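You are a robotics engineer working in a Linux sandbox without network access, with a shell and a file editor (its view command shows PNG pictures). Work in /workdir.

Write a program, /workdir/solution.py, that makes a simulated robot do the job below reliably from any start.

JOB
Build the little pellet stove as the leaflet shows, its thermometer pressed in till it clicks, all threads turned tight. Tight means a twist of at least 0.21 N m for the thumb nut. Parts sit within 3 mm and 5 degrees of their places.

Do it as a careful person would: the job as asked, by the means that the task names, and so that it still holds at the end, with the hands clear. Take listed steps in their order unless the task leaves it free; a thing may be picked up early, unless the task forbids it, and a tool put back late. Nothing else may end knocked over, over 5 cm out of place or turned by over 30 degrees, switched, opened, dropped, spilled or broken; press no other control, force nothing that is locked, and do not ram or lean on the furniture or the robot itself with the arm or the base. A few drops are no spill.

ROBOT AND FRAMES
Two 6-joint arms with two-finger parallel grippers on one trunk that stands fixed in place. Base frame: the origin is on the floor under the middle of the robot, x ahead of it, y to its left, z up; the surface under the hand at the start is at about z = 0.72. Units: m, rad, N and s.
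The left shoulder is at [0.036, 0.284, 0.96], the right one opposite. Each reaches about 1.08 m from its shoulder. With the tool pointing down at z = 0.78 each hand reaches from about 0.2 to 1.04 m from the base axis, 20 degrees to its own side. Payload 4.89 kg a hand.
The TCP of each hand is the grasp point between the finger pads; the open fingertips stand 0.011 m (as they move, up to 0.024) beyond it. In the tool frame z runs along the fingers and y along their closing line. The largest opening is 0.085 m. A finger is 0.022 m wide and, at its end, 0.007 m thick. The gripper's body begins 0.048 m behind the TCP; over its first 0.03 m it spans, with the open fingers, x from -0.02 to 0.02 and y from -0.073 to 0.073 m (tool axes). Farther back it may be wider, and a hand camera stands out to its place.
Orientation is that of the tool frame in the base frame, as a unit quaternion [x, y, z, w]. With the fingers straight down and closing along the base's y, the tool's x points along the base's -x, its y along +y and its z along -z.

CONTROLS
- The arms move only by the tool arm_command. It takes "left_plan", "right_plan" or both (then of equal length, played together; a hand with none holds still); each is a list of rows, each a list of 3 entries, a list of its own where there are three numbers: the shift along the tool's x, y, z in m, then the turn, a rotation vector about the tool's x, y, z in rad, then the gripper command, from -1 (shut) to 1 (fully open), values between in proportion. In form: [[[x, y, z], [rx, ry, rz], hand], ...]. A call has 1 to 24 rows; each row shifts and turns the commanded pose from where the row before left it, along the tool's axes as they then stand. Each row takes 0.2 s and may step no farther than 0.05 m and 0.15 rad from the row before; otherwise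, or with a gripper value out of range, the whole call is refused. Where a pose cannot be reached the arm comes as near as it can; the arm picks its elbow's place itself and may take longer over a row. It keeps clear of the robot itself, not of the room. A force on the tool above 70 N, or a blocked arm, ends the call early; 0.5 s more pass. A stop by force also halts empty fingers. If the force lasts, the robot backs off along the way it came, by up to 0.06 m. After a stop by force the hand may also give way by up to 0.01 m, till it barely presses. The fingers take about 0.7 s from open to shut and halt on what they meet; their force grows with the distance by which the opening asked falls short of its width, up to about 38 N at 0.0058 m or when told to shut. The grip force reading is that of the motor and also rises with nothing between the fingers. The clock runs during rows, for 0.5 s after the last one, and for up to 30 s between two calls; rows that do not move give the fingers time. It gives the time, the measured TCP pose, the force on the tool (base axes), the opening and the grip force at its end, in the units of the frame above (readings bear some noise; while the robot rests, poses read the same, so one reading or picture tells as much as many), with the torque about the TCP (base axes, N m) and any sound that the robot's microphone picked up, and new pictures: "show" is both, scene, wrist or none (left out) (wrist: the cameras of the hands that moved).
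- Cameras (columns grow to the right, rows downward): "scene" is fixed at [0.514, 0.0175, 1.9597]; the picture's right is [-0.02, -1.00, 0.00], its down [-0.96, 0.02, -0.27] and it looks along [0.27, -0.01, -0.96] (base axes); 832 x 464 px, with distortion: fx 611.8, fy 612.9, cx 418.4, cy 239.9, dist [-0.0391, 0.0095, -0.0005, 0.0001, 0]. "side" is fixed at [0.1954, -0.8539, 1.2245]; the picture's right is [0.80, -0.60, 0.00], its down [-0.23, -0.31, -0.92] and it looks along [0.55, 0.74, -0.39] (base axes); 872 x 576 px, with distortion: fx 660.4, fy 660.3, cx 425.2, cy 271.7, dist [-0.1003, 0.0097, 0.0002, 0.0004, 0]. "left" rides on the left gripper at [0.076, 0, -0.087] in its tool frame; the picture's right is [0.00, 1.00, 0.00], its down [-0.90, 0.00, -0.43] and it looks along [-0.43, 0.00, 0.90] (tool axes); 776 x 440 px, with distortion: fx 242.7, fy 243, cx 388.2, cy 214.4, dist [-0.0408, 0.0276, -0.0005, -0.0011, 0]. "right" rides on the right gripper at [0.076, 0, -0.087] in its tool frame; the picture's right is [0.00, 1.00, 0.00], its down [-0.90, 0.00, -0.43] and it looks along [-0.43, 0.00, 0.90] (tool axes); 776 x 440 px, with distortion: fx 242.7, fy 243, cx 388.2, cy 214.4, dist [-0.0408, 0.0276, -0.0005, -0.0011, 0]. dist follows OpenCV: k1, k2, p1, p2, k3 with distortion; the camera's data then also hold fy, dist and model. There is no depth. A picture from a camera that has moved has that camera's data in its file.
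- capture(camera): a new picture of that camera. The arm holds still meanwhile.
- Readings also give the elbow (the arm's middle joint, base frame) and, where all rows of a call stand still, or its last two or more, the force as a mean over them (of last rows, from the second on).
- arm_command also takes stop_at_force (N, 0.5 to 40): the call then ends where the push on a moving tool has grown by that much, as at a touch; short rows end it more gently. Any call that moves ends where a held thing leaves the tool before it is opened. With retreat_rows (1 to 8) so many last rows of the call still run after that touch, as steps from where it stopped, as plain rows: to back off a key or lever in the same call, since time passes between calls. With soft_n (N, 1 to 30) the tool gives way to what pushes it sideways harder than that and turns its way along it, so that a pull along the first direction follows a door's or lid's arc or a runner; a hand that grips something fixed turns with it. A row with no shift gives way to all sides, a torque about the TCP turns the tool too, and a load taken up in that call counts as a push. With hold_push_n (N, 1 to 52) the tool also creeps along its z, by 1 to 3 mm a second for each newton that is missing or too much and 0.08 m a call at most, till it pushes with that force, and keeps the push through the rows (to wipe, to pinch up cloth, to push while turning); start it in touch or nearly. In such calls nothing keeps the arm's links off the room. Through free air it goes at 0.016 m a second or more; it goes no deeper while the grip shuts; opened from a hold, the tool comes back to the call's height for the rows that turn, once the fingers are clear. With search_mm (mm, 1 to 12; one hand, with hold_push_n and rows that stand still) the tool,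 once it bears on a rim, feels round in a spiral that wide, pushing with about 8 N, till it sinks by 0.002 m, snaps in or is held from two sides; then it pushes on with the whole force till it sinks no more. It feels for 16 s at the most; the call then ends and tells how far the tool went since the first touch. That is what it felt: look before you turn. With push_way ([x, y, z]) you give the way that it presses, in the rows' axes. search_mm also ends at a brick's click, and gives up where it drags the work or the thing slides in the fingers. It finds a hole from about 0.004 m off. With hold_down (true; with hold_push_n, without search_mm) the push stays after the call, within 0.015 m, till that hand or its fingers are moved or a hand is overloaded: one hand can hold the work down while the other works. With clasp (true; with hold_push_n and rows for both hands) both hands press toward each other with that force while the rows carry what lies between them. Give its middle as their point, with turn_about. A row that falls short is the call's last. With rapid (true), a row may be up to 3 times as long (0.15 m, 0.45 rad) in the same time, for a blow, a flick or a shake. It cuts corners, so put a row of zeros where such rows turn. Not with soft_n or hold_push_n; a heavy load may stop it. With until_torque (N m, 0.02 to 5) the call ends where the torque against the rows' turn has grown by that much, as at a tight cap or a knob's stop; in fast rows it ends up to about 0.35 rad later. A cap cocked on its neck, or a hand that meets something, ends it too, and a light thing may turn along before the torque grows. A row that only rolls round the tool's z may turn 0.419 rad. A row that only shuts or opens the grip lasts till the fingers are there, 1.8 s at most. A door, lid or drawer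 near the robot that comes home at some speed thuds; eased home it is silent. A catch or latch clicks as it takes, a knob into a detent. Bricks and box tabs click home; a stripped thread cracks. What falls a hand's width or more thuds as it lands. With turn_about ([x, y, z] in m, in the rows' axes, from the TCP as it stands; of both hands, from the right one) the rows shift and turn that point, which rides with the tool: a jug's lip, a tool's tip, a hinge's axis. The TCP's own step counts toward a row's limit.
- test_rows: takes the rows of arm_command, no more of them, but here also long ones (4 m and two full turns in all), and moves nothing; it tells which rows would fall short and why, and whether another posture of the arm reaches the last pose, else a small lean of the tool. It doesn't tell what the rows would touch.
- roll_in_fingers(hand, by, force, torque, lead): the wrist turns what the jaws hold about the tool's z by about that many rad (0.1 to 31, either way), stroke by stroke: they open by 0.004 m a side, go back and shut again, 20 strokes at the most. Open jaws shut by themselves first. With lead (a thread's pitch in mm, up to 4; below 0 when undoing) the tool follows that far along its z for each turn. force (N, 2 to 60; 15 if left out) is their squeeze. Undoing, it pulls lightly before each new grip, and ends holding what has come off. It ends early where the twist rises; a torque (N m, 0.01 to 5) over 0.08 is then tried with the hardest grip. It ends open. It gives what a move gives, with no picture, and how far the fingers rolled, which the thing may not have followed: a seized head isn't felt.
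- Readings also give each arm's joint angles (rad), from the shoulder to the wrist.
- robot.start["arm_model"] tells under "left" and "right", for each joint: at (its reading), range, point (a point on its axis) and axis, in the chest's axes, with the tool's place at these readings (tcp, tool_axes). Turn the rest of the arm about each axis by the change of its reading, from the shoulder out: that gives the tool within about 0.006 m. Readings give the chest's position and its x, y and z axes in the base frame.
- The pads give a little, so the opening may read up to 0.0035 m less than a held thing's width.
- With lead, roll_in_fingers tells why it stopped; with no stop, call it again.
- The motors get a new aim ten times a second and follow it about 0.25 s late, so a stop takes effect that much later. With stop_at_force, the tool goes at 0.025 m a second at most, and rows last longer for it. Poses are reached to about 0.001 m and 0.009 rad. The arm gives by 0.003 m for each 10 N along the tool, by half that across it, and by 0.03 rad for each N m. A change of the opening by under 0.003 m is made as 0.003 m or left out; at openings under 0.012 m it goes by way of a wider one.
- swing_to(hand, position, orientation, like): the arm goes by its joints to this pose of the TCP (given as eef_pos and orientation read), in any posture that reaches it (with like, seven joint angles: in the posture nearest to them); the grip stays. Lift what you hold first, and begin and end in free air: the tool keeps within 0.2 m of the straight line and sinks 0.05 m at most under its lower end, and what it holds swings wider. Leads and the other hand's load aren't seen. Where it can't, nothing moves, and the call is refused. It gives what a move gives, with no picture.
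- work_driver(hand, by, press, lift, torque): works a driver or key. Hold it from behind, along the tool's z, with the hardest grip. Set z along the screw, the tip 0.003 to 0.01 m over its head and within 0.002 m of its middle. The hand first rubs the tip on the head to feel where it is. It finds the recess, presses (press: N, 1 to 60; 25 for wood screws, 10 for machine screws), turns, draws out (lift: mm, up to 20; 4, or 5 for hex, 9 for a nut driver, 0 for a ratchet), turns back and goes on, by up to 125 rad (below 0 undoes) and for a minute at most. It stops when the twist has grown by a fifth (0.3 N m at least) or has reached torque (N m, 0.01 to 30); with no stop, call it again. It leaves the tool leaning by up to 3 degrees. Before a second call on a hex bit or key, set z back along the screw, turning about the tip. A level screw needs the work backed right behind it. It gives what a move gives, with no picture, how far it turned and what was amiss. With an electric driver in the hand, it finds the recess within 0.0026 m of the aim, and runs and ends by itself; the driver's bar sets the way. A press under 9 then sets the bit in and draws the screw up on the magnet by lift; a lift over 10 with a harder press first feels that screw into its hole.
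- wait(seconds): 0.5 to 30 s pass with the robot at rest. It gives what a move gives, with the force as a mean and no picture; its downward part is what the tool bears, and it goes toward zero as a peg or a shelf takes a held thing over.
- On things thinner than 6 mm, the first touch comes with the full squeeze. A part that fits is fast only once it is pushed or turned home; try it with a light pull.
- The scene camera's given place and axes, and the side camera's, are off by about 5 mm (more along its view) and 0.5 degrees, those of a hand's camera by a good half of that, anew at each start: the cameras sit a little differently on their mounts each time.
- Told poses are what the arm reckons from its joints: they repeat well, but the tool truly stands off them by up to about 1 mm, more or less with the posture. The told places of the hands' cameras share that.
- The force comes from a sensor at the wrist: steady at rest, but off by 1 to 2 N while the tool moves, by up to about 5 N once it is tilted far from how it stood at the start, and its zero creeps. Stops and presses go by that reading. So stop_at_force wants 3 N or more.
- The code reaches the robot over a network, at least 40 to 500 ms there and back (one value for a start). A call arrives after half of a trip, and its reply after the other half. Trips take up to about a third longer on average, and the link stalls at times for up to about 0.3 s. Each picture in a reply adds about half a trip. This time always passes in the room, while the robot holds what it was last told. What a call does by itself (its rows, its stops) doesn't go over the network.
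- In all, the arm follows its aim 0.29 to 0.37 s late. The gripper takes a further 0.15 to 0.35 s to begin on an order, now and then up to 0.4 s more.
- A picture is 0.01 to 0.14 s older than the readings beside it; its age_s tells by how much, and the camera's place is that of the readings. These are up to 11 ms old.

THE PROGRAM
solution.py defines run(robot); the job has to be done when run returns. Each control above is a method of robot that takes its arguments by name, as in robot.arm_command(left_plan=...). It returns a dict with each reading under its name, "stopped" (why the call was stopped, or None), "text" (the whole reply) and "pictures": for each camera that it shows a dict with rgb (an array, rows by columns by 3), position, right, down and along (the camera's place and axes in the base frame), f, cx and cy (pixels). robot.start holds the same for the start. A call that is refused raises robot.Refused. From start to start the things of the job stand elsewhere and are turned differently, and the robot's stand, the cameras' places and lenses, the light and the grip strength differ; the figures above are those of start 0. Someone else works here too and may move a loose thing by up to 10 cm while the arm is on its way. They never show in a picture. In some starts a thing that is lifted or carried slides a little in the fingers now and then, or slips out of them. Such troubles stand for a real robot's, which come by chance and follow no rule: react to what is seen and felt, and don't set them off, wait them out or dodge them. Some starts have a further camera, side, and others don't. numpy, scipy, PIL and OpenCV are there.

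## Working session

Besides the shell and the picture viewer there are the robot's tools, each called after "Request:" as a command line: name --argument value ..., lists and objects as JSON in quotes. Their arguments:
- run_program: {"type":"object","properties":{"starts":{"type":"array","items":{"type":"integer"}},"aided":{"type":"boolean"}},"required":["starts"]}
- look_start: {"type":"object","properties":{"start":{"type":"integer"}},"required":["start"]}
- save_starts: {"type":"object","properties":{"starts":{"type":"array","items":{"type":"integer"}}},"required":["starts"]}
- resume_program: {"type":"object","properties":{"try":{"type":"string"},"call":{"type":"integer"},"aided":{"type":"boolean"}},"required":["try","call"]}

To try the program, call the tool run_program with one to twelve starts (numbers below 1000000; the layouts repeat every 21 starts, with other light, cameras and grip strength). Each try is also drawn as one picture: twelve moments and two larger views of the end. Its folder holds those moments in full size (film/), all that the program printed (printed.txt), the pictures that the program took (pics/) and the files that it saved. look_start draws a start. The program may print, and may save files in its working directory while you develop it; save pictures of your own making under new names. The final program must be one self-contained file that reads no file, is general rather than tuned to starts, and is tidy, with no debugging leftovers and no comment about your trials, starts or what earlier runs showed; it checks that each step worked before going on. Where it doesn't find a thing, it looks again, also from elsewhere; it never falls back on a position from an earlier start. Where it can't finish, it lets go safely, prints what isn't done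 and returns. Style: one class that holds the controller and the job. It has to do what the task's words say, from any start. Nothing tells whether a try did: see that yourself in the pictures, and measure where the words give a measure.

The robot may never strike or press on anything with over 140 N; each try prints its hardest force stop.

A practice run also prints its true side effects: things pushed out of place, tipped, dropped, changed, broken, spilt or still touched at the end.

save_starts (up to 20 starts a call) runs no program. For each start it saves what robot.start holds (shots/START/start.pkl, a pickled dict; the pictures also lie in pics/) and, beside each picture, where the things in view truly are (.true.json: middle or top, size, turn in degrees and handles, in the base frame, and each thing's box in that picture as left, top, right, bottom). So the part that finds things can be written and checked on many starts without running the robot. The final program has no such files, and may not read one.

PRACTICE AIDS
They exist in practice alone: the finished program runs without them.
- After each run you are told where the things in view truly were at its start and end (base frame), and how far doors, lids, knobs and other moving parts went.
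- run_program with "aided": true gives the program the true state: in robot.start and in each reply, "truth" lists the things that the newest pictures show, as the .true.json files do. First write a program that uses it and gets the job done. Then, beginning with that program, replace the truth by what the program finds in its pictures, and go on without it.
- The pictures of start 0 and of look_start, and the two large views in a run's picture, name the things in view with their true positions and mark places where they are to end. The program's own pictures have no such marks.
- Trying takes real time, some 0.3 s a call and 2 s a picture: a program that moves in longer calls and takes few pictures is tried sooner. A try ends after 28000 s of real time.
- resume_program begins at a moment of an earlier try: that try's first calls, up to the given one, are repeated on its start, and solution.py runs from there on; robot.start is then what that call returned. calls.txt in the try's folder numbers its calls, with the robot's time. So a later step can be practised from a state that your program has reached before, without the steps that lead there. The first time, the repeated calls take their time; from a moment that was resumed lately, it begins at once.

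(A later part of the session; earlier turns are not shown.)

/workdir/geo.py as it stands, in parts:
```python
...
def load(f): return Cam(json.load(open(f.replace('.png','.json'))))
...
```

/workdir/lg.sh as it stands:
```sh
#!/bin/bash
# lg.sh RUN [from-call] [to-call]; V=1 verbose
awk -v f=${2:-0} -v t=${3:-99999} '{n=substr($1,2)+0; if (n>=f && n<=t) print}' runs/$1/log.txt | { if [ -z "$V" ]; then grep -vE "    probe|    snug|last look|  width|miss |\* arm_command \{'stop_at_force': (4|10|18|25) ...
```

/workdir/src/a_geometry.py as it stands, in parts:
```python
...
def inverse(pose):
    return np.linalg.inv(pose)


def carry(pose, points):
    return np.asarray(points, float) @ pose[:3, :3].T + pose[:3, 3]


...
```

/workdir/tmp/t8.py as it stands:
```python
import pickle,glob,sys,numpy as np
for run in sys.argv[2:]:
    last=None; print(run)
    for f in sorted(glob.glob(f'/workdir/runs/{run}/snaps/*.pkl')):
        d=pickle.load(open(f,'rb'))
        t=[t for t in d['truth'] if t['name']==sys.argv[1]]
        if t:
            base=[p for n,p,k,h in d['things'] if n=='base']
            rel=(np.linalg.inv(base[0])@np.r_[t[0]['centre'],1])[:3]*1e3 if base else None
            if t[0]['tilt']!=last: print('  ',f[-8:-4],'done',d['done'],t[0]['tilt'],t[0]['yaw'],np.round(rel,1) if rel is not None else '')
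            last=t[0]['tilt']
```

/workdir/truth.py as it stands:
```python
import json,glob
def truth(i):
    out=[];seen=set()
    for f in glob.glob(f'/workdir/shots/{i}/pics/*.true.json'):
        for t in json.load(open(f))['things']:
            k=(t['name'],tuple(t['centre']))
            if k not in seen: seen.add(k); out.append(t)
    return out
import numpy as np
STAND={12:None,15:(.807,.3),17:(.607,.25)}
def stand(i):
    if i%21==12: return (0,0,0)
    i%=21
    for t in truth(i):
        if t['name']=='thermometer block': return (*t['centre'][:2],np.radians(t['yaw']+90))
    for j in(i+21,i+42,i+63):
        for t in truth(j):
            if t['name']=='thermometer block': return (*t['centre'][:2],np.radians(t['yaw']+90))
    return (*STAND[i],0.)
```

```bash
cd /workdir; for r in 017_start38 022_start80 022_start84 022_start91 023_start101 023_start105 023_start117; do echo == $r; grep -B9 "seat guard" runs/$r/log.txt | cut -c1-190; done; ./py tmp/t8.py 'flame guard' 022_start80 022_start84 022_start91 023_start101 023_start105 023_start117 2>&1 | tail -40; grep -n "seat('guard'" runs/0{17,22,23}*/solution.py | cut -c1-200 | head
```

```text
== 017_start38
[109]   hold 0.82 (-0.2 0.5 -1.0 | 0.03 1.22 0.10) F [ 0.7 -0.6 -1.4]
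[109]   parent base 0.71 (0.5 -0.0 0.1 | 0.00 0.00 -0.02)
[112]     miss (-0.0 -0.1 -0.0 | 0.03 0.18 0.08)
[113]    * arm_command {'stop_at_force': 4} stopped in row 12 (right hand): the force on the tool changed by as much as was asked; the commanded pose now lies on the row's line, as far along
[113]   lowered 7.0 F [ 0.3 -0.4 -0.1] M [0.15, 0.03, -0.02] [0.036 0.574 6.97 ]
[114]   searched 1.2 F [ 2.9 -4.3  5.5] [ 0.698 -1.355  1.181] chest axes: [[1.0, 0.0, 0.0001], [0.0, 1.0, 0.0001], [-0.0001, -0.0001, 1.0]]
[115]   hold 0.79 (-0.1 -0.6 -0.5 | -0.05 0.83 -0.38) F [ 2.8 -4.4  5.4]
[115]   before release [-0.279 -0.69   2.375] 2.7
[118]   parent base 0.63 (-0.3 0.0 -0.0 | 0.00 0.00 0.07)
[118]   seat guard 0.93 0.6 [ 0.038 -0.779  3.706] 2.6 err [ 1.  -0.8  3.8] tilt 3 yaw 90.0
== 022_start80
[116]    * arm_command {'stop_at_force': 4} stopped in row 9 (right hand): the force on the tool changed by as much as was asked; the commanded pose now lies on the row's line, as far along 
[116]   lowered F [-0.3  0.6 -0.7] M [0.07, -0.03, 0.0] [ 0.016  1.006 12.223]
[117]    * arm_command {'hold_push_n': 10, 'push_way': [-0.0113149645207045, -3.200838619710992e-05, 0.9999359832276056], 'search_mm': 3} stopped in row 2 (right hand): it sank and bears aga
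[117]   searched F [ 2.3  0.3 -1.7] [-1.39  -2.55   2.905]
[118]    * arm_command {'stop_at_force': 10} stopped in row 7 (right hand): the force on the tool changed by as much as was asked; the commanded pose now lies on the row's line, as far along
[118]   lowered F [ 0.4 -1.2  4.1] M [-0.2, 0.0, -0.29] [-1.033 -2.753  2.703]
[119]   hold 0.73 (-0.0 0.1 -0.0 | 0.00 0.00 0.00) 0.74 (0.1 0.1 -1.2 | 0.00 0.94 0.01) F [ 3.1  0.2 -0.9]
[119]   before release [-1.087 -2.771  2.814] 1.8
[122]   parent base 0.55 (0.1 0.2 0.0 | 0.00 0.00 0.03)
[122]   seat guard 0.98 0.98 [-1.042 -0.05   1.066] 1.3 err [-0.6  0.8 -5.9] tilt 5 yaw 90.0
== 022_start84
[190]   parent base 0.64 (-0.3 0.0 0.0 | 0.00 0.00 -0.02)
[192]   hold 0.86 (-0.1 0.4 0.0 | 0.00 -0.00 0.06) 0.86 (-0.2 0.4 -0.3 | 0.00 -0.55 0.06) F [ 0.5 -0.4 -0.9]
[192]   parent base 0.65 (-0.0 0.3 0.0 | 0.00 0.00 -0.01)
[193]     miss (0.1 0.3 0.1 | 0.25 -0.09 0.07)
[194]    * arm_command {'stop_at_force': 4} stopped in row 16 (right hand): the force on the tool changed by as much as was asked; the commanded pose now lies on the row's line, as far along
[194]   lowered F [ 0.2 -0.9 -0.4] M [0.01, 0.0, 0.03] [0.416 0.137 0.519]
[195]   hold 0.95 (-0.0 0.1 -0.0 | 0.00 -0.00 0.04) 0.96 (-0.2 0.1 -1.2 | 0.00 0.19 0.03) F [0.  0.  0.3]
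[195]   before release [0.387 0.154 0.442] 0.2
[198]   parent base 0.76 (-0.0 -0.3 0.0 | 0.00 0.00 0.01)
[198]   seat guard 0.56 0.9 [-1.979  0.22  -0.233] 2.4 err [-2.3  1.5 -0.3] tilt 5 yaw -89.0
== 022_start91
[195]   parent base 0.74 (0.1 -0.3 0.0 | 0.00 0.00 -0.04)
[197]   hold 0.76 (0.0 0.1 0.0 | 0.00 0.00 -0.02) 0.75 (0.2 0.1 0.3 | 0.00 -0.24 -0.02) F [-0.1  0.1 -2.3]
[197]   parent base 0.71 (-0.0 -0.1 0.0 | 0.00 0.00 -0.04)
[198]     miss (-0.2 0.0 0.2 | -0.12 -0.01 0.06)
[199]    * arm_command {'stop_at_force': 4} stopped in row 16 (right hand): the force on the tool changed by as much as was asked; the commanded pose now lies on the row's line, as far along
[199]   lowered F [ 0.1 -0.1  0.8] M [0.09, 0.11, 0.04] [ 0.005 -0.086 -0.129]
[200]   hold 0.95 (-0.0 0.2 -0.0 | 0.00 -0.01 -0.02) 0.95 (-0.1 0.3 0.1 | 0.00 -0.57 -0.01) F [0.  0.4 0.2]
[200]   before release [-0.219 -0.052 -0.102] 0.1
[203]   parent base 0.7 (0.1 0.1 0.0 | 0.00 0.00 -0.01)
[203]   seat guard 0.73 0.77 [-1.832 -0.134 -0.236] 3.4 err [-1.7  0.3 -0.3] tilt 6 yaw -88.0
== 023_start101
[354]     probe [-1  1  0] [-0.73   0.711  9.803] [0.4 0.1 0.5] [-0.   -0.02  0.  ]
[357]     snug [-0.869  0.446  2.889] [ 2.  -0.7 -0.5]
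[358]    * arm_command {'stop_at_force': 4} stopped in row 6 (right hand): the force on the tool changed by as much as was asked; the commanded pose now lies on the row's line, as far along 
[358]   lowered F [ 1.7 -1.8 -0.1] M [ 0.12 -0.12 -0.03] [-0.711  0.525  2.059]
[359]    * arm_command {'stop_at_force': 10} stopped in row 8 (right hand): the force on the tool changed by as much as was asked; the commanded pose now lies on the row's line, as far along
[359]   lowered F [0.3 0.  0.7] M [ 0.21 -0.08 -0.02] [-0.695  0.508  1.826]
[360]   hold 0.92 (-0.0 0.2 -0.0 | 0.00 0.00 0.04) 0.94 (1.3 0.2 0.7 | 0.00 1.15 0.04) F [ 1.9 -1.5  0.4]
[360]   before release [-0.616  0.28   1.875] 1.6
[365]   parent base 0.69 (0.2 0.4 0.0 | 0.00 0.00 -0.01)
[365]   seat guard 0.9 0.94 [0.348 1.636 1.638] 3.6 err [1.3 1.3 1.6] tilt 3 yaw 90.0
== 023_start105
[438]     probe [0. 0. 0.] [ 0.233  0.081 12.124] [-0.4  0.   0.6] [ 0.04  0.03 -0.  ]
[439]     probe [0. 0. 0.] [ 0.232 -0.019 10.824] [ 0.  -0.1  0.7] [0.   0.03 0.  ]
[442]     snug [ 0.63  -0.223  1.824] [-0.4  0.2 -0.1]
[443]     snug [-0.567  0.089  2.124] [ 2.2 -0.2 -0.8]
[444]    * arm_command {'stop_at_force': 4} stopped in row 6 (right hand): the force on the tool changed by as much as was asked; the commanded pose now lies on the row's line, as far along 
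[444]   lowered F [ 0.5 -1.2 -0.4] M [0.13 0.02 0.01] [-0.321  0.539  0.525]
[445]   hold 0.78 (0.0 -0.0 -0.0 | -0.01 0.00 0.03) 0.73 (4.3 -0.1 0.3 | -0.00 0.46 0.01) F [ 2.9  0.4 -0.4]
[445]   before release [-0.544  0.426  0.32 ] 2.0
[450]   parent base 0.6 (-0.1 -0.1 0.0 | 0.00 0.00 0.00)
[450]   seat guard 0.93 0.94 [-0.418 -0.149 -0.499] 1.7 err [ 1.  -1.6 -0.5] tilt 2 yaw -89.0
== 023_start117
[466]     probe [2 0 0] [ 0.813  0.342 12.527] [-0.4  0.5 -1.3] [-0.02 -0.04  0.  ]
[467]     probe [2 0 0] [ 0.672  0.342 11.727] [-0.1  0.1 -0.7] [-0.03  0.01  0.  ]
[468]     probe [2 0 0] [ 0.883  0.554 10.727] [-0.2  0.5 -0.9] [-0.01 -0.05  0.  ]
[471]     snug [0.43  0.507 1.668] [ 0.3 -1.5 -0.1]
[472]    * arm_command {'stop_at_force': 4} stopped in row 4 (right hand): the force on the tool changed by as much as was asked; the commanded pose now lies on the row's line, as far along 
[472]   lowered F [-0.1  0.3  0. ] M [-0.03 -0.08  0.  ] [0.549 0.548 1.479]
[473]   hold 0.58 (0.0 0.1 -0.0 | 0.00 0.00 0.01) 0.59 (1.2 0.1 1.0 | 0.00 0.73 0.01) F [0.6 0.2 0. ]
[473]   before release [0.397 0.547 1.481] 1.8
[478]   parent base 0.66 (0.1 0.1 0.0 | 0.00 0.00 -0.03)
[478]   seat guard 0.93 0.92 [-1.63  -0.277  0.381] 3.5 err [-1.   0.2  0.3] tilt 6 yaw 45.0
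022_start80
022_start84
022_start91
023_start101
   0003 done 0 3 -96.0 
   0339 done 4 1 90.0 [57.5  0.3 96. ]
   0341 done 4 2 90.0 [58.6  0.7 76. ]
   0363 done 4 3 90.0 [57.9  0.7 56. ]
   0797 done 7 2 90.0 [58.6  2.2 56. ]
   0832 done 8 3 90.0 [59.   1.7 56. ]
   0838 done 8 2 90.0 [59.   1.7 56. ]
023_start105
   0003 done 0 3 -98.0 
   0429 done 4 2 -89.0 [57.9 -0.  94. ]
023_start117
   0003 done 0 3 -140.0 
   0436 done 4 0 123.0 [-163.7 -192.2  143. ]
   0441 done 4 1 122.0 [-162.9 -191.3  142. ]
   0451 done 4 2 45.0 [57.2  3.  95. ]
   0476 done 4 6 45.0 [57.9  0.3 56. ]
runs/017_start2/solution.py:461:         seat('guard', (60.15, 0, 30), 14), seat('grate', (100.9, 0, 30), 8), seat('hood', (0, 0, 30), 26, above=85),
runs/017_start38/solution.py:461:         seat('guard', (60.15, 0, 30), 14), seat('grate', (100.9, 0, 30), 8), seat('hood', (0, 0, 30), 26, above=85),
runs/017_start59/solution.py:461:         seat('guard', (60.15, 0, 30), 14), seat('grate', (100.9, 0, 30), 8), seat('hood', (0, 0, 30), 26, above=85),
runs/017_start7/solution.py:461:         seat('guard', (60.15, 0, 30), 14), seat('grate', (100.9, 0, 30), 8), seat('hood', (0, 0, 30), 26, above=85),
runs/022_start80/solution.py:478:         seat('guard', (60.15, 0, 30), 14), seat('grate', (100.9, 0, 30), 8), seat('hood', (0, 0, 30), 26, above=85),
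runs/022_start84/solution.py:478:         seat('guard', (60.15, 0, 30), 14), seat('grate', (100.9, 0, 30), 8), seat('hood', (0, 0, 30), 26, above=85),
runs/022_start86/solution.py:478:         seat('guard', (60.15, 0, 30), 14), seat('grate', (100.9, 0, 30), 8), seat('hood', (0, 0, 30), 26, above=85),
runs/022_start91/solution.py:478:         seat('guard', (60.15, 0, 30), 14), seat('grate', (100.9, 0, 30), 8), seat('hood', (0, 0, 30), 26, above=85),
runs/023_start101/solution.py:489:         seat('guard', (60.15, 0, 30), 14, snug=-X), seat('grate', (100.9, 0, 30), 8),
runs/023_start105/solution.py:489:         seat('guard', (60.15, 0, 30), 14, snug=-X), seat('grate', (100.9, 0, 30), 8),
```

```bash
cd /workdir; W=200 ./lg.sh 030_start26 711 | cut -c1-200; cat > tmp/t9.py <<'E'
exec(open('/workdir/tmp/off.py').read())
import glob
for run in sys.argv[1:]:
  for f in sorted(glob.glob(f'/workdir/runs/{run}/snaps/*.pkl')):
    d=pickle.load(open(f,'rb'))
    if d['done']<7: continue
    t=[t for t in d['truth'] if t['name']=='flame guard']
    base=[p for n,p,k,h in d['things'] if n=='base'][0]
    if t: print(run,f[-8:-4],d['done'],d['camera'],t[0]['tilt'],t[0].get('box'),(carry(inverse(base),d['view']['told'][:3,3])*1e3).round())
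E
./py tmp/t9.py 030_start26 025_start134 025_start145 025_start133 025_start137 025_start139 025_start141 023_start101 023_start105
```

```text
[711]   parent chimney 0.98 (0.7 -0.1 0.0 | -0.00)
[711]   seat cowl 0.84 0.84 [0.402 0.148 0.573] 0.8 err [-0.3 -0.5 -0.4] yaw -70.0
[711] == checkpoint step 14 cowl t 2065.0 real 2638
[716]   pushed [-38.3  -6.2   3.9] None (10.9 -1.3 -8.7 | 0.00 1.38 0.36)
[720]   find base 0.54 of [0.54] (772.7 122.6 720.0 | 1.77) 
[724]   pushed [-46.7  -6.3   2.6] None (13.7 -2.3 -11.1 | 0.10 1.60 0.18)
[728]   find base 0.54 of [0.54] (821.5 128.7 720.0 | 3.06) 
[732]   pushed [-26.6  -5.    0. ] None (6.9 -0.7 -5.2 | -0.02 0.88 0.07)
[736]   find base 0.55 of [0.55] (831.4 128.9 720.0 | 3.38) 
[736] back (-3.0 -0.4 0.0 | 3.23)
[736] tilts [('flame guard', 6), ('stove front', 3)]
030_start26 0385 7 left 3 None [-85. 339. 204.]
030_start26 0387 7 left 3 None [-128.  249.  184.]
030_start26 0390 7 left 3 None [-128.  250.  114.]
030_start26 0394 7 left 3 None [-77. 140. 238.]
030_start26 0396 7 left 3 None [-78. 140. 222.]
030_start26 0401 7 left 3 None [-77. 140. 207.]
030_start26 0407 7 left 3 None [-76. 128. 271.]
030_start26 0409 7 left 3 None [-24. 211. 291.]
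030_start26 0411 8 left 3 None [158. 500. 190.]
030_start26 0413 8 left 3 None [192. 413. 146.]
030_start26 0416 8 left 3 None [208. 434.  82.]
030_start26 0420 8 left 3 None [159. 408. 111.]
030_start26 0425 8 left 3 None [165. 407. 246.]
030_start26 0427 8 left 3 None [206. 418. 123.]
030_start26 0429 8 left 3 None [224. 367. 145.]
030_start26 0431 8 left 3 None [181. 433. 156.]
030_start26 0433 8 left 3 None [190. 416. 185.]
030_start26 0436 8 left 3 None [190. 415. 115.]
030_start26 0441 8 left 3 None [ -67. -102.  237.]
030_start26 0443 8 left 3 None [ -67. -101.  223.]
030_start26 0448 8 left 3 None [ -67. -102.  207.]
030_start26 0454 8 left 3 None [ -71. -119.  273.]
030_start26 0456 8 left 3 None [ 10. -64. 292.]
030_start26 0458 9 left 3 None [ -9. 112. 215.]
030_start26 0461 9 left 3 None [-14. 114. 146.]
030_start26 0467 9 left 3 None [-39. 139. 266.]
030_start26 0469 9 left 3 None [-105.  306.  177.]
030_start26 0472 9 right 3 None [-110.  128.  164.]
030_start26 0475 9 left 3 None [-246.  276.  112.]
030_start26 0477 9 left 3 None [ -8. 355. 166.]
030_start26 0479 9 left 3 None [-33. 270. 190.]
030_start26 0482 9 left 3 None [-81. 258. 142.]
030_start26 0486 9 left 3 None [-243.  199.   66.]
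030_start26 0492 9 left 3 None [-179.  259.  267.]
030_start26 0494 9 left 3 None [-292.  185.   73.]
030_start26 0496 9 left 3 None [-63. 388. 170.]
030_start26 0498 9 left 3 None [-65. 300. 195.]
030_start26 0501 9 left 3 None [-106.  276.  146.]
030_start26 0505 9 left 3 None [-46. 297. 110.]
030_start26 0507 9 left 3 None [-46. 297.  93.]
030_start26 0510 9 left 3 None [-46. 297.  62.]
030_start26 0513 9 left 3 None [-72. 341. 111.]
030_start26 0515 9 left 3 None [-29. 122. 215.]
030_start26 0518 9 left 3 None [-28. 121. 145.]
030_start26 0523 9 left 3 None [  8.  19. 297.]
030_start26 0525 9 left 3 None [  7.  18. 278.]
030_start26 0532 9 left 3 None [  8.  20. 260.]
030_start26 0535 9 left 3 None [  4.  21. 279.]
030_start26 0540 9 left 3 None [  6.  23. 259.]
030_start26 0543 9 left 3 None [  4.  20. 278.]
030_start26 0548 9 left 3 None [  3.  21. 260.]
030_start26 0552 9 left 3 None [  9.  17. 296.]
030_start26 0554 9 left 3 None [ 10.  16. 279.]
030_start26 0561 9 left 3 None [ 15.  20. 256.]
030_start26 0573 9 left 3 None [-106.  -45.  345.]
030_start26 0575 9 left 3 None [-41.  29. 365.]
030_start26 0578 10 right 3 None [-40. -25. 346.]
030_start26 0580 10 right 3 None [ 171. -352.  241.]
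030_start26 0583 10 right 3 None [ 185. -352.  173.]
030_start26 0588 10 right 3 None [-245.   -2.  257.]
030_start26 0590 10 right 3 None [-244.   -2.  240.]
030_start26 0600 10 right 3 None [-245.   -0.  205.]
030_start26 0603 10 right 3 None [-254.   -0.  275.]
030_start26 0605 10 right 3 None [-191.  -75.  303.]
030_start26 0608 11 left 3 None [-191.  416.  212.]
030_start26 0611 11 left 3 None [-188.  414.  141.]
030_start26 0616 11 left 3 None [ 26.  19. 296.]
030_start26 0618 11 left 3 None [ 28.  19. 281.]
030_start26 0622 11 left 3 None [ 30.  16. 261.]
030_start26 0625 11 left 3 None [ 32.  13. 327.]
030_start26 0627 11 left 3 None [110.  73. 346.]
030_start26 0629 12 left 3 None [-66. 249. 193.]
030_start26 0632 12 left 3 None [-66. 248. 125.]
030_start26 0636 12 left 3 None [ 27.  19. 324.]
030_start26 0638 12 left 3 None [ 27.  19. 308.]
030_start26 0642 12 left 3 None [ 27.  19. 293.]
030_start26 0645 12 left 3 None [ 27.  19. 363.]
030_start26 0647 12 left 3 None [ 68. -70. 383.]
030_start26 0649 13 left 3 None [-162.  209.  251.]
030_start26 0652 13 left 3 None [-162.  211.  181.]
030_start26 0658 13 left 3 None [-240.   66.  211.]
030_start26 0660 13 left 3 None [-84. 235. 241.]
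030_start26 0663 13 right 3 None [-98.  68. 241.]
030_start26 0665 13 right 3 None [-155.   92.  241.]
030_start26 0668 13 left 3 None [-163.  174.  251.]
030_start26 0671 13 left 3 None [-163.  174.  181.]
030_start26 0675 13 left 3 None [-166.   19.  351.]
030_start26 0677 13 left 3 None [-165.   20.  334.]
030_start26 0681 13 left 3 None [-165.   21.  310.]
030_start26 0684 13 left 3 None [-165.   21.  380.]
030_start26 0686 13 left 3 None [-85.  77. 400.]
030_start26 0688 14 left 3 None [-102.  364.  201.]
030_start26 0691 14 left 3 None [-102.  363.  131.]
030_start26 0698 14 left 3 None [-241.   59.  212.]
030_start26 0700 14 scene 3 None [ 250.    7. 1239.]
030_start26 0702 14 left 3 None [-130.   18.  480.]
030_start26 0704 14 left 3 None [-72.  53. 407.]
030_start26 0706 14 left 3 None [-133.  -51.  408.]
030_start26 0708 14 left 3 None [-174.   44.  407.]
030_start26 0709 14 left 3 None [-174.   44.  407.]
030_start26 0711 14 left 3 None [-144.  -50.  426.]
030_start26 0720 15 left 6 None [-46.  10. 391.]
030_start26 0728 15 left 6 None [-45.  10. 392.]
030_start26 0736 15 left 6 None [-45.  12. 391.]
025_start134 0405 7 left 6 None [ 31. 496. 203.]
025_start134 0407 7 left 6 None [ 38. 397. 185.]
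025_start134 0410 7 left 6 None [ 40. 395. 115.]
025_start134 0414 7 left 6 None [-77. 141. 239.]
025_start134 0416 7 left 6 None [-77. 140. 220.]
025_start134 0422 7 left 6 None [-76. 139. 207.]
025_start134 0428 7 left 6 None [-77. 148. 271.]
025_start134 0430 7 left 6 None [-22.  65. 290.]
025_start134 0432 8 left 6 None [-50. 464. 183.]
025_start134 0435 8 left 6 None [-50. 463. 115.]
025_start134 0440 8 left 6 None [ -68. -101.  236.]
025_start134 0442 8 left 6 None [ -67. -102.  222.]
025_start134 0447 8 left 6 None [ -66. -103.  208.]
025_start134 0453 8 left 6 None [ 34. -73. 271.]
025_start134 0455 8 left 6 None [-62. -95. 290.]
025_start134 0457 9 left 6 None [-87. 293. 204.]
025_start134 0460 9 left 6 None [-85. 297. 137.]
025_start134 0464 9 left 6 None [-103.  -65.  297.]
025_start134 0466 9 left 6 None [-102.  -67.  282.]
025_start134 0470 9 left 6 None [-101.  -67.  258.]
025_start134 0482 9 left 6 None [-105.  -46.  343.]
025_start134 0484 9 left 6 None [-42.  30. 363.]
025_start134 0487 10 right 6 None [-41. -21. 347.]
025_start134 0489 10 right 6 None [ 168. -332.  221.]
025_start134 0492 10 right 6 None [ 192. -333.  157.]
025_start134 0497 10 right 6 None [-259.   -2.  246.]
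025_start134 0499 10 right 6 None [-258.    1.  229.]
025_start134 0514 10 right 6 None [-259.    0.  193.]
025_start134 0517 10 right 6 None [-278.    0.  260.]
025_start134 0519 10 right 6 None [-218.  -75.  298.]
025_start134 0522 11 left 6 None [ 12. 323. 211.]
025_start134 0525 11 left 6 None [ 13. 323. 142.]
025_start134 0529 11 left 6 None [ 27.  21. 296.]
025_start134 0531 11 left 6 None [ 28.  19. 280.]
025_start134 0535 11 left 6 None [ 29.  20. 260.]
025_start134 0538 11 left 6 None [ 29.  20. 330.]
025_start134 0540 11 left 6 None [ 71. -69. 350.]
025_start134 0542 12 left 6 None [-104.  224.  196.]
025_start134 0545 12 left 6 None [-103.  223.  126.]
025_start134 0549 12 left 6 None [ 26.  20. 325.]
025_start134 0551 12 left 6 None [ 29.  21. 311.]
025_start134 0554 12 left 6 None [ 30.  19. 295.]
025_start134 0557 12 left 6 None [ 31.  20. 365.]
025_start134 0559 12 left 6 None [ 73. -69. 383.]
025_start134 0561 13 left 6 None [-101.  396.  252.]
025_start134 0564 13 left 6 None [-101.  397.  182.]
025_start134 0568 13 left 6 None [-166.   21.  351.]
025_start134 0570 13 left 6 None [-165.   20.  334.]
025_start134 0576 13 left 6 None [-163.   20.  312.]
025_start134 0579 13 left 6 None [-162.   20.  382.]
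025_start134 0581 13 left 6 None [-81.  75. 402.]
025_start134 0584 14 left 6 None [-63. 421. 159.]
025_start134 0587 14 left 6 None [-57. 448.  93.]
025_start134 0592 14 left 6 None [-196.   28.  346.]
025_start134 0594 14 left 6 None [-194.   29.  333.]
025_start134 0599 14 left 6 None [-194.   27.  314.]
025_start134 0602 14 left 6 None [-218.   34.  379.]
025_start134 0604 14 left 6 None [-143.   91.  422.]
025_start134 0613 15 left 6 None [-45.  12. 392.]
025_start134 0622 15 left 6 None [-112.   22.  370.]
025_start134 0630 15 left 6 None [-112.   18.  370.]
025_start145 0385 7 left 3 None [-56. 292. 205.]
025_start145 0387 7 left 3 None [-48. 195. 184.]
025_start145 0390 7 left 3 None [-48. 195. 115.]
025_start145 0394 7 left 3 None [-75. 138. 237.]
025_start145 0396 7 left 3 None [-76. 141. 221.]
025_start145 0401 7 left 3 None [-76. 140. 207.]
025_start145 0407 7 left 3 None [-74. 126. 273.]
025_start145 0409 7 left 3 None [-27. 212. 292.]
025_start145 0411 8 left 3 None [ 30. 508. 197.]
025_start145 0413 8 left 3 None [ 40. 412. 160.]
025_start145 0416 8 left 3 None [ 55. 425.  93.]
025_start145 0420 8 left 3 None [ 89. 408. 123.]
025_start145 0425 8 left 3 None [ 68. 404. 160.]
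025_start145 0427 8 left 3 None [113. 413. 184.]
025_start145 0430 8 left 3 None [112. 413. 113.]
025_start145 0435 8 left 3 None [ -68. -101.  238.]
025_start145 0437 8 left 3 None [ -68. -101.  220.]
025_start145 0440 8 left 3 None [ -68. -100.  209.]
025_start145 0443 8 left 3 None [ -68. -100.  219.]
025_start145 0449 8 left 3 None [ -69. -101.  206.]
025_start145 0455 8 left 3 None [ -67. -100.  271.]
025_start145 0457 8 left 3 None [ -52. -198.  291.]
025_start145 0459 9 left 3 None [ 41. 389. 206.]
025_start145 0462 9 left 3 None [ 40. 391. 137.]
025_start145 0467 9 left 3 None [ 45. -46. 298.]
025_start145 0469 9 left 3 None [ 48. -46. 282.]
025_start145 0473 9 left 3 None [ 43. -46. 260.]
025_start145 0485 9 left 3 None [-105.  -47.  350.]
025_start145 0487 9 left 3 None [-40.  28. 370.]
025_start145 0490 10 right 3 None [-39. -24. 346.]
025_start145 0492 10 right 3 None [ 188. -365.  237.]
025_start145 0495 10 right 3 None [ 206. -363.  169.]
025_start145 0500 10 right 3 None [-243.    0.  257.]
025_start145 0502 10 right 3 None [-245.   -1.  238.]
025_start145 0517 10 right 3 None [-244.    1.  204.]
025_start145 0520 10 right 3 None [-255.    0.  273.]
025_start145 0522 10 right 3 None [-193.  -76.  302.]
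025_start145 0525 11 left 3 None [-55. 291. 212.]
025_start145 0528 11 left 3 None [-55. 293. 141.]
025_start145 0532 11 left 3 None [ 27.  19. 295.]
025_start145 0534 11 left 3 None [ 29.  18. 280.]
025_start145 0539 11 left 3 None [ 30.  18. 268.]
025_start145 0542 11 left 3 None [ 12.  24. 267.]
025_start145 0546 11 left 3 None [ 13.  23. 243.]
025_start145 0549 11 left 3 None [  1.  25. 312.]
025_start145 0551 11 left 3 None [ 41. -64. 342.]
025_start145 0553 12 left 3 None [-171.  197.  195.]
025_start145 0556 12 left 3 None [-172.  196.  124.]
025_start145 0560 12 left 3 None [ 28.  19. 325.]
025_start145 0562 12 left 3 None [ 29.  19. 308.]
025_start145 0565 12 left 3 None [ 28.  20. 293.]
025_start145 0568 12 left 3 None [ 28.  19. 363.]
025_start145 0570 12 left 3 None [ 69. -70. 383.]
025_start145 0572 13 left 3 None [-143.  367.  250.]
025_start145 0575 13 left 3 None [-141.  368.  181.]
025_start145 0579 13 left 3 None [-166.   21.  353.]
025_start145 0581 13 left 3 None [-163.   19.  333.]
025_start145 0585 13 left 3 None [-162.   20.  310.]
025_start145 0588 13 left 3 None [-160.   20.  381.]
025_start145 0590 13 left 3 None [-79.  76. 399.]
025_start145 0592 14 left 3 None [ 46. 273. 200.]
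025_start145 0595 14 left 3 None [ 47. 273. 130.]
025_start145 0599 14 left 3 None [-165.   20.  385.]
025_start145 0601 14 left 3 None [-166.   20.  365.]
025_start145 0607 14 left 3 None [-165.   22.  347.]
025_start145 0610 14 left 3 None [-166.   22.  417.]
025_start145 0612 14 left 3 None [-87.  79. 438.]
025_start145 0621 15 left 6 None [-45.  10. 391.]
025_start145 0630 15 left 6 None [-110.   23.  370.]
025_start145 0638 15 left 6 None [-109.   25.  370.]
025_start133 0611 7 right 6 None [-258.  -59.  205.]
025_start133 0613 7 right 6 None [-301. -146.  185.]
025_start133 0616 7 right 6 None [-301. -146.  115.]
025_start133 0620 7 right 6 None [-64. 100. 236.]
025_start133 0622 7 right 6 None [-66. 101. 222.]
025_start133 0626 7 right 6 None [-66. 102. 206.]
025_start133 0632 7 right 6 None [-64.  99. 271.]
025_start133 0634 7 right 6 None [-53. 196. 290.]
025_start133 0636 8 right 6 None [-189.  372.  204.]
025_start133 0638 8 right 6 None [-183.  272.  185.]
025_start133 0641 8 right 6 None [-183.  273.  115.]
025_start133 0645 8 right 6 None [ -74. -160.  238.]
025_start133 0647 8 right 6 None [ -73. -161.  221.]
025_start133 0653 8 right 6 None [ -72. -159.  208.]
025_start133 0659 8 right 6 None [-12. -65. 272.]
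025_start133 0661 8 right 6 None [ -74. -142.  292.]
025_start137 0340 7 left 3 None [ 74. 285. 202.]
025_start137 0342 7 left 3 None [ 11. 210. 183.]
025_start137 0345 7 left 3 None [ 11. 211. 114.]
025_start137 0349 7 left 3 None [-74. 140. 237.]
025_start137 0351 7 left 3 None [-77. 141. 220.]
025_start137 0356 7 left 3 None [-75. 137. 206.]
025_start137 0362 7 left 3 None [-72. 166. 271.]
025_start137 0364 7 left 3 None [-40.  73. 290.]
025_start137 0366 8 left 3 None [ 71. 465. 190.]
025_start137 0368 8 left 3 None [129. 537. 202.]
025_start137 0371 8 left 3 None [124. 573. 141.]
025_start137 0375 8 left 3 None [124. 444. 171.]
025_start137 0380 8 left 3 None [144. 412. 202.]
025_start137 0382 8 left 3 None [ 58. 413. 182.]
025_start137 0385 8 left 3 None [ 58. 413. 113.]
025_start137 0391 8 scene 3 None [-168. -171. 1290.]
025_start137 0393 8 left 3 None [ 60. 408. 184.]
025_start137 0396 8 left 3 None [ 63. 409. 113.]
025_start137 0401 8 left 3 None [ -65. -102.  235.]
025_start137 0403 8 left 3 None [ -66. -101.  222.]
025_start137 0408 8 left 3 None [ -64. -104.  207.]
025_start137 0414 8 left 3 None [-52. -83. 268.]
025_start137 0416 8 left 3 None [ -65. -180.  289.]
025_start137 0418 9 left 3 None [-95. 277. 203.]
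025_start137 0421 9 left 3 None [-94. 275. 135.]
025_start137 0426 9 left 3 None [ 48. -45. 299.]
025_start137 0428 9 left 3 None [ 41. -53. 279.]
025_start137 0432 9 left 3 None [ 39. -52. 259.]
025_start137 0444 9 left 3 None [-104.  -45.  345.]
025_start137 0446 9 left 3 None [-42.  30. 365.]
025_start137 0449 10 right 3 None [-39. -20. 346.]
025_start137 0451 10 right 3 None [ 173. -334.  229.]
025_start137 0454 10 right 3 None [ 190. -336.  159.]
< truncated lines 296-297 >
...1290.]
025_start137 0464 10 left 3 None [-343.  107.  252.]
025_start137 0466 10 scene 3 None [-171. -171. 1290.]
025_start137 0468 10 left 3 None [-343.  162.  251.]
025_start137 0470 10 scene 3 None [-171. -171. 1290.]
025_start137 0472 10 left 3 None [-342.  112.  253.]
025_start137 0474 10 scene 3 None [-171. -171. 1290.]
025_start137 0476 10 left 3 None [-344.  106.  251.]
025_start137 0478 10 scene 3 None [-171. -171. 1290.]
025_start137 0480 10 left 3 None [-342.  111.  251.]
025_start137 0482 10 scene 3 None [-171. -171. 1290.]
025_start137 0484 10 left 3 None [-342.  107.  251.]
025_start137 0486 10 scene 3 None [-171. -171. 1290.]
025_start137 0488 10 left 3 None [-343.  107.  250.]
025_start137 0490 10 scene 3 None [-171. -171. 1290.]
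025_start137 0492 10 left 3 None [-344.  162.  251.]
025_start137 0495 10 left 3 None [-42.  15. 344.]
025_start137 0497 10 scene 3 None [-168. -171. 1290.]
025_start137 0499 10 left 3 None [-342.  105.  251.]
025_start137 0501 10 scene 3 None [-168. -171. 1290.]
025_start137 0503 10 left 3 None [-343.  111.  252.]
025_start137 0505 10 scene 3 None [-168. -171. 1290.]
025_start137 0507 10 left 3 None [-343.  105.  251.]
025_start137 0509 10 scene 3 None [-168. -171. 1290.]
025_start137 0511 10 left 3 None [-341.  166.  252.]
025_start137 0513 10 scene 3 None [-168. -171. 1290.]
025_start137 0515 10 left 3 None [-343.  160.  250.]
025_start137 0517 10 scene 3 None [-168. -171. 1290.]
025_start137 0519 10 left 3 None [-342.  161.  252.]
025_start137 0521 10 scene 3 None [-168. -171. 1290.]
025_start137 0523 10 left 3 None [-342.  105.  251.]
025_start137 0525 10 scene 3 None [-168. -171. 1290.]
025_start137 0527 10 left 3 None [-343.  161.  251.]
025_start137 0530 10 left 3 None [-42.  15. 344.]
025_start137 0532 10 scene 3 None [-169. -171. 1290.]
025_start137 0534 10 left 3 None [-341.  112.  251.]
025_start137 0536 10 scene 3 None [-169. -171. 1290.]
025_start137 0538 10 left 3 None [-343.  161.  251.]
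025_start137 0540 10 scene 3 None [-169. -171. 1290.]
025_start137 0542 10 left 3 None [-342.  106.  252.]
025_start137 0544 10 scene 3 None [-169. -171. 1290.]
025_start137 0546 10 left 3 None [-343.  161.  252.]
025_start137 0548 10 scene 3 None [-169. -171. 1290.]
025_start137 0550 10 left 3 None [-342.  106.  252.]
025_start137 0552 10 scene 3 None [-169. -171. 1290.]
025_start137 0554 10 left 3 None [-343.  105.  251.]
025_start137 0556 10 scene 3 None [-169. -171. 1290.]
025_start137 0558 10 left 3 None [-342.  107.  250.]
025_start137 0560 10 scene 3 None [-169. -171. 1290.]
025_start137 0562 10 left 3 None [-343.  106.  251.]
025_start137 0565 10 left 3 None [-42.  14. 344.]
025_start137 0567 10 scene 3 None [-169. -171. 1290.]
025_start137 0569 10 left 3 None [-343.  104.  251.]
025_start137 0571 10 scene 3 None [-169. -171. 1290.]
025_start137 0573 10 left 3 None [-343.  104.  250.]
025_start137 0575 10 scene 3 None [-169. -171. 1290.]
025_start137 0577 10 left 3 None [-341.  111.  252.]
025_start137 0579 10 scene 3 None [-169. -171. 1290.]
025_start137 0581 10 left 3 None [-343.  104.  252.]
025_start137 0583 10 scene 3 None [-169. -171. 1290.]
025_start137 0585 10 left 3 None [-341.  106.  250.]
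025_start137 0587 10 scene 3 None [-169. -171. 1290.]
025_start137 0589 10 left 3 None [-343.  106.  250.]
025_start137 0591 10 scene 3 None [-169. -171. 1290.]
025_start137 0593 10 left 3 None [-342.  167.  251.]
025_start137 0595 10 scene 3 None [-169. -171. 1290.]
025_start137 0597 10 left 3 None [-342.  161.  252.]
025_start139 0355 7 left 3 None [ 34. 206. 204.]
025_start139 0357 7 left 3 None [-29. 281. 184.]
025_start139 0360 7 left 3 None [-31. 282. 114.]
025_start139 0364 7 left 3 None [-74. 160. 238.]
025_start139 0366 7 left 3 None [-75. 159. 221.]
025_start139 0370 7 left 3 None [-75. 160. 208.]
025_start139 0376 7 left 3 None [-73. 157. 272.]
025_start139 0378 7 left 3 None [-32.  68. 291.]
025_start139 0380 8 left 3 None [144. 485. 179.]
025_start139 0382 8 left 3 None [202. 412. 127.]
025_start139 0385 8 left 3 None [212. 442.  68.]
025_start139 0392 8 scene 3 None [-200.   20. 1267.]
025_start139 0394 8 left 3 None [147. 397. 282.]
025_start139 0396 8 left 3 None [-32. 411. 328.]
025_start139 0398 8 left 3 None [141. 175. 283.]
025_start139 0400 8 left 3 None [ 45. 175. 354.]
025_start139 0402 8 left 3 None [-260.  406.  329.]
025_start139 0404 8 left 3 None [-183.  179.  354.]
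025_start139 0407 8 right 3 None [ 144. -153.  283.]
025_start139 0409 8 right 3 None [  48. -130.  355.]
025_start139 0411 8 right 3 None [-178. -137.  356.]
025_start139 0413 8 right 3 None [ 141. -379.  284.]
025_start139 0415 8 right 3 None [  45. -390.  355.]
025_start139 0417 8 right 3 None [-185. -392.  354.]
025_start139 0420 8 scene 3 None [-200.   20. 1267.]
025_start139 0422 8 left 3 None [146. 401. 281.]
025_start139 0424 8 left 3 None [-32. 411. 329.]
025_start139 0426 8 left 3 None [140. 175. 282.]
025_start139 0428 8 left 3 None [ 46. 174. 355.]
025_start139 0430 8 left 3 None [-260.  407.  328.]
025_start139 0432 8 left 3 None [-183.  179.  353.]
025_start139 0435 8 right 3 None [ 146. -157.  284.]
025_start139 0437 8 right 3 None [  48. -129.  354.]
025_start139 0439 8 right 3 None [-178. -137.  356.]
025_start139 0441 8 right 3 None [ 139. -380.  284.]
025_start139 0443 8 right 3 None [  45. -390.  355.]
025_start139 0445 8 right 3 None [-185. -394.  353.]
025_start139 0448 8 scene 3 None [-200.   20. 1267.]
025_start139 0450 8 left 3 None [147. 400. 283.]
025_start139 0452 8 left 3 None [-32. 412. 328.]
025_start139 0454 8 left 3 None [141. 175. 283.]
025_start139 0456 8 left 3 None [ 46. 173. 355.]
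025_start139 0458 8 left 3 None [-260.  407.  331.]
025_start139 0460 8 left 3 None [-182.  179.  354.]
025_start139 0463 8 right 3 None [ 145. -155.  283.]
025_start139 0465 8 right 3 None [  49. -129.  355.]
025_start139 0467 8 right 3 None [-178. -137.  355.]
025_start139 0469 8 right 3 None [ 140. -379.  283.]
025_start139 0471 8 right 3 None [  45. -390.  354.]
025_start139 0473 8 right 3 None [-185. -393.  355.]
025_start139 0476 8 scene 3 None [-200.   20. 1267.]
025_start139 0478 8 left 3 None [147. 400. 282.]
025_start139 0480 8 left 3 None [-31. 412. 329.]
025_start139 0482 8 left 3 None [140. 174. 284.]
025_start139 0484 8 left 3 None [ 45. 174. 355.]
025_start139 0486 8 left 3 None [-260.  406.  329.]
025_start139 0488 8 left 3 None [-184.  179.  354.]
025_start139 0491 8 right 3 None [ 144. -154.  284.]
025_start139 0493 8 right 3 None [  48. -129.  354.]
025_start139 0495 8 right 3 None [-179. -135.  355.]
025_start139 0497 8 right 3 None [ 141. -379.  283.]
025_start139 0499 8 right 3 None [  44. -390.  353.]
025_start139 0501 8 right 3 None [-185. -394.  354.]
023_start101 0777 7 left 3 None [-212.  199.  205.]
023_start101 0779 7 left 3 None [-255.  148.  184.]
023_start101 0782 7 left 3 None [-254.  148.  115.]
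023_start101 0786 7 left 3 None [-76. 140. 238.]
023_start101 0788 7 left 3 None [-76. 140. 222.]
023_start101 0791 7 left 3 None [-78. 141. 208.]
023_start101 0797 7 left 2 None [-75. 130. 272.]
023_start101 0799 7 left 2 None [-22. 212. 293.]
023_start101 0801 8 left 2 None [-109.  482.  196.]
023_start101 0803 8 left 2 None [-72. 389. 160.]
023_start101 0806 8 left 2 None [-63. 405.  93.]
023_start101 0810 8 left 2 None [-100.  392.  123.]
023_start101 0815 8 left 2 None [-120.  388.  160.]
023_start101 0817 8 left 2 None [-77. 399. 185.]
023_start101 0820 8 left 2 None [-77. 399. 115.]
023_start101 0825 8 left 2 None [ -68. -102.  238.]
023_start101 0827 8 left 2 None [ -65. -102.  222.]
023_start101 0832 8 left 3 None [ -64. -102.  208.]
023_start101 0838 8 left 2 None [-57. -98. 273.]
023_start101 0840 8 left 2 None [ -45. -196.  293.]
023_start101 0842 9 left 2 None [-259.  404.  214.]
023_start101 0844 9 left 2 None [-283.  364.  195.]
023_start101 0847 9 left 2 None [-276.  368.  126.]
023_start101 0852 9 left 2 None [ 61. -46. 288.]
023_start101 0854 9 left 2 None [ 56. -45. 272.]
023_start101 0859 9 left 2 None [ 59. -47. 249.]
023_start101 0872 9 left 2 None [-104.  -47.  343.]
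023_start101 0874 9 left 2 None [-41.  28. 363.]
023_start101 0877 10 right 2 None [-39. -21. 347.]
023_start101 0879 10 right 2 None [  55. -279.  252.]
023_start101 0882 10 right 2 None [  61. -278.  181.]
023_start101 0887 10 right 2 None [-237.    1.  259.]
023_start101 0889 10 right 2 None [-236.   -0.  245.]
023_start101 0904 10 right 2 None [-237.    1.  210.]
023_start101 0907 10 right 2 None [-238.    1.  280.]
023_start101 0909 10 right 2 None [-175.  -74.  302.]
023_start101 0912 11 left 2 None [-409.  164.  212.]
023_start101 0915 11 left 2 None [-406.  163.  141.]
023_start101 0919 11 left 2 None [ 29.  21. 297.]
023_start101 0921 11 left 2 None [ 29.  20. 280.]
023_start101 0927 11 left 2 None [ 26.  14. 260.]
023_start101 0930 11 left 2 None [ 27.  13. 330.]
023_start101 0932 11 left 2 None [105.  74. 349.]
023_start101 0934 12 left 2 None [-270.  295.  196.]
023_start101 0937 12 left 2 None [-271.  292.  124.]
023_start101 0941 12 left 2 None [ 28.  20. 324.]
023_start101 0943 12 left 2 None [ 28.  20. 308.]
023_start101 0946 12 left 2 None [ 29.  19. 293.]
023_start101 0949 12 left 2 None [ 29.  19. 363.]
023_start101 0951 12 left 2 None [ 71. -69. 383.]
023_start101 0953 13 left 2 None [-382.  244.  252.]
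023_start101 0956 13 left 2 None [-380.  244.  182.]
023_start101 0960 13 left 2 None [-164.   19.  351.]
023_start101 0962 13 left 2 None [-164.   20.  334.]
023_start101 0966 13 left 2 None [-161.   20.  313.]
023_start101 0969 13 left 2 None [-159.   20.  382.]
023_start101 0971 13 left 2 None [-78.  76. 401.]
023_start101 0974 14 left 2 None [-141.  407.  157.]
023_start101 0977 14 left 2 None [-134.  433.   93.]
023_start101 0982 14 left 2 None [-197.   29.  349.]
023_start101 0984 14 left 2 None [-196.   28.  331.]
023_start101 0989 14 left 2 None [-196.   29.  312.]
023_start101 0992 14 left 2 None [-223.   36.  377.]
023_start101 0994 14 left 2 None [-146.   93.  421.]
023_start105 0668 7 right 2 None [-175. -131.  204.]
023_start105 0670 7 right 2 None [-217. -219.  184.]
023_start105 0673 7 right 2 None [-217. -219.  115.]
023_start105 0677 7 right 2 None [-64. 100. 239.]
023_start105 0679 7 right 2 None [-65. 101. 220.]
023_start105 0682 7 right 2 None [-65. 100. 207.]
023_start105 0688 7 right 2 None [-23.  66. 269.]
023_start105 0690 7 right 2 None [-72. 150. 291.]
023_start105 0693 8 left 2 None [ 45. 378. 174.]
023_start105 0696 8 left 2 None [ 47. 384. 105.]
023_start105 0699 8 left 2 None [ 43. 375. 174.]
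023_start105 0701 8 left 2 None [ 47. 491. 197.]
023_start105 0703 8 left 2 None [ 55. 393. 161.]
023_start105 0706 8 left 2 None [ 68. 406.  92.]
023_start105 0710 8 left 2 None [ 45. 392. 124.]
023_start105 0715 8 left 2 None [ 24. 385. 160.]
023_start105 0717 8 left 2 None [110. 483. 205.]
023_start105 0719 8 left 2 None [ 67. 395. 184.]
023_start105 0722 8 left 2 None [ 67. 395. 115.]
023_start105 0727 8 left 2 None [ -65. -103.  237.]
023_start105 0729 8 left 2 None [ -68. -101.  222.]
023_start105 0733 8 left 2 None [-62. -98. 207.]
023_start105 0739 8 left 2 None [ -75. -147.  271.]
023_start105 0741 8 left 2 None [-17. -68. 291.]
023_start105 0743 9 left 2 None [-195.  355.  206.]
023_start105 0746 9 left 2 None [-196.  353.  136.]
023_start105 0751 9 left 2 None [  23. -101.  300.]
023_start105 0753 9 left 2 None [  20. -101.  280.]
023_start105 0759 9 left 2 None [ 21. -99. 275.]
023_start105 0762 9 left 2 None [  20. -101.  280.]
023_start105 0768 9 left 2 None [ 22. -99. 260.]
023_start105 0780 9 left 2 None [-105.  -46.  343.]
023_start105 0782 9 left 2 None [-41.  29. 363.]
023_start105 0785 10 right 2 None [-41. -21. 346.]
023_start105 0787 10 right 2 None [ 167. -337.  244.]
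023_start105 0790 10 right 2 None [ 183. -339.  172.]
023_start105 0795 10 right 2 None [-250.   -2.  250.]
023_start105 0797 10 right 2 None [-251.   -1.  234.]
023_start105 0848 10 right 2 None [-252.    2.  200.]
023_start105 0851 10 right 2 None [-266.    3.  269.]
023_start105 0853 10 right 2 None [-204.  -73.  302.]
023_start105 0856 11 left 2 None [-165.  242.  212.]
023_start105 0859 11 left 2 None [-164.  242.  141.]
023_start105 0865 11 scene 2 None [ 222.  -55. 1268.]
023_start105 0867 11 left 2 None [-176.  177.  353.]
023_start105 0869 11 left 2 None [ 52. 166. 355.]
023_start105 0871 11 left 2 None [-223.  352.  329.]
023_start105 0873 11 left 2 None [  5. 350. 328.]
023_start105 0876 11 right 2 None [-178. -139.  354.]
023_start105 0878 11 right 2 None [  49. -135.  355.]
023_start105 0881 11 left 2 None [148. 175. 281.]
023_start105 0883 11 left 2 None [154. 397. 284.]
023_start105 0886 11 right 2 None [ 145. -156.  281.]
023_start105 0888 11 right 2 None [-186. -395.  354.]
023_start105 0890 11 right 2 None [  43. -396.  354.]
023_start105 0892 11 right 2 None [ 140. -380.  283.]
023_start105 0895 11 scene 2 None [ 222.  -55. 1268.]
023_start105 0897 11 left 2 None [-177.  176.  354.]
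023_start105 0899 11 left 2 None [ 54. 166. 354.]
023_start105 0901 11 left 2 None [-225.  350.  329.]
023_start105 0903 11 left 2 None [  6. 350. 329.]
023_start105 0906 11 right 2 None [-178. -141.  354.]
023_start105 0908 11 right 2 None [  49. -137.  355.]
023_start105 0911 11 left 2 None [147. 171. 285.]
023_start105 0913 11 left 2 None [155. 398. 283.]
023_start105 0916 11 right 2 None [ 144. -156.  282.]
023_start105 0918 11 right 2 None [-187. -392.  356.]
023_start105 0920 11 right 2 None [  43. -397.  354.]
023_start105 0922 11 right 2 None [ 140. -380.  284.]
023_start105 0925 11 scene 2 None [ 222.  -55. 1268.]
023_start105 0927 11 left 2 None [-176.  177.  354.]
023_start105 0929 11 left 2 None [ 53. 166. 355.]
023_start105 0931 11 left 2 None [-224.  351.  327.]
023_start105 0933 11 left 2 None [  6. 351. 329.]
023_start105 0936 11 right 2 None [-178. -141.  354.]
023_start105 0938 11 right 2 None [  49. -135.  354.]
023_start105 0941 11 left 2 None [147. 174. 285.]
023_start105 0943 11 left 2 None [155. 398. 283.]
023_start105 0946 11 right 2 None [ 146. -158.  284.]
023_start105 0948 11 right 2 None [-188. -392.  355.]
023_start105 0950 11 right 2 None [  43. -398.  355.]
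023_start105 0952 11 right 2 None [ 140. -380.  283.]
023_start105 0955 11 scene 2 None [ 222.  -55. 1268.]
023_start105 0957 11 left 2 None [-176.  175.  354.]
023_start105 0959 11 left 2 None [ 52. 165. 354.]
023_start105 0961 11 left 2 None [-223.  352.  328.]
023_start105 0963 11 left 2 None [  5. 351. 328.]
023_start105 0966 11 right 2 None [-178. -140.  355.]
023_start105 0968 11 right 2 None [  49. -137.  355.]
023_start105 0971 11 left 2 None [148. 175. 282.]
023_start105 0973 11 left 2 None [155. 397. 282.]
023_start105 0976 11 right 2 None [ 144. -155.  282.]
023_start105 0978 11 right 2 None [-187. -393.  354.]
023_start105 0980 11 right 2 None [  43. -398.  355.]
023_start105 0982 11 right 2 None [ 140. -380.  283.]
```

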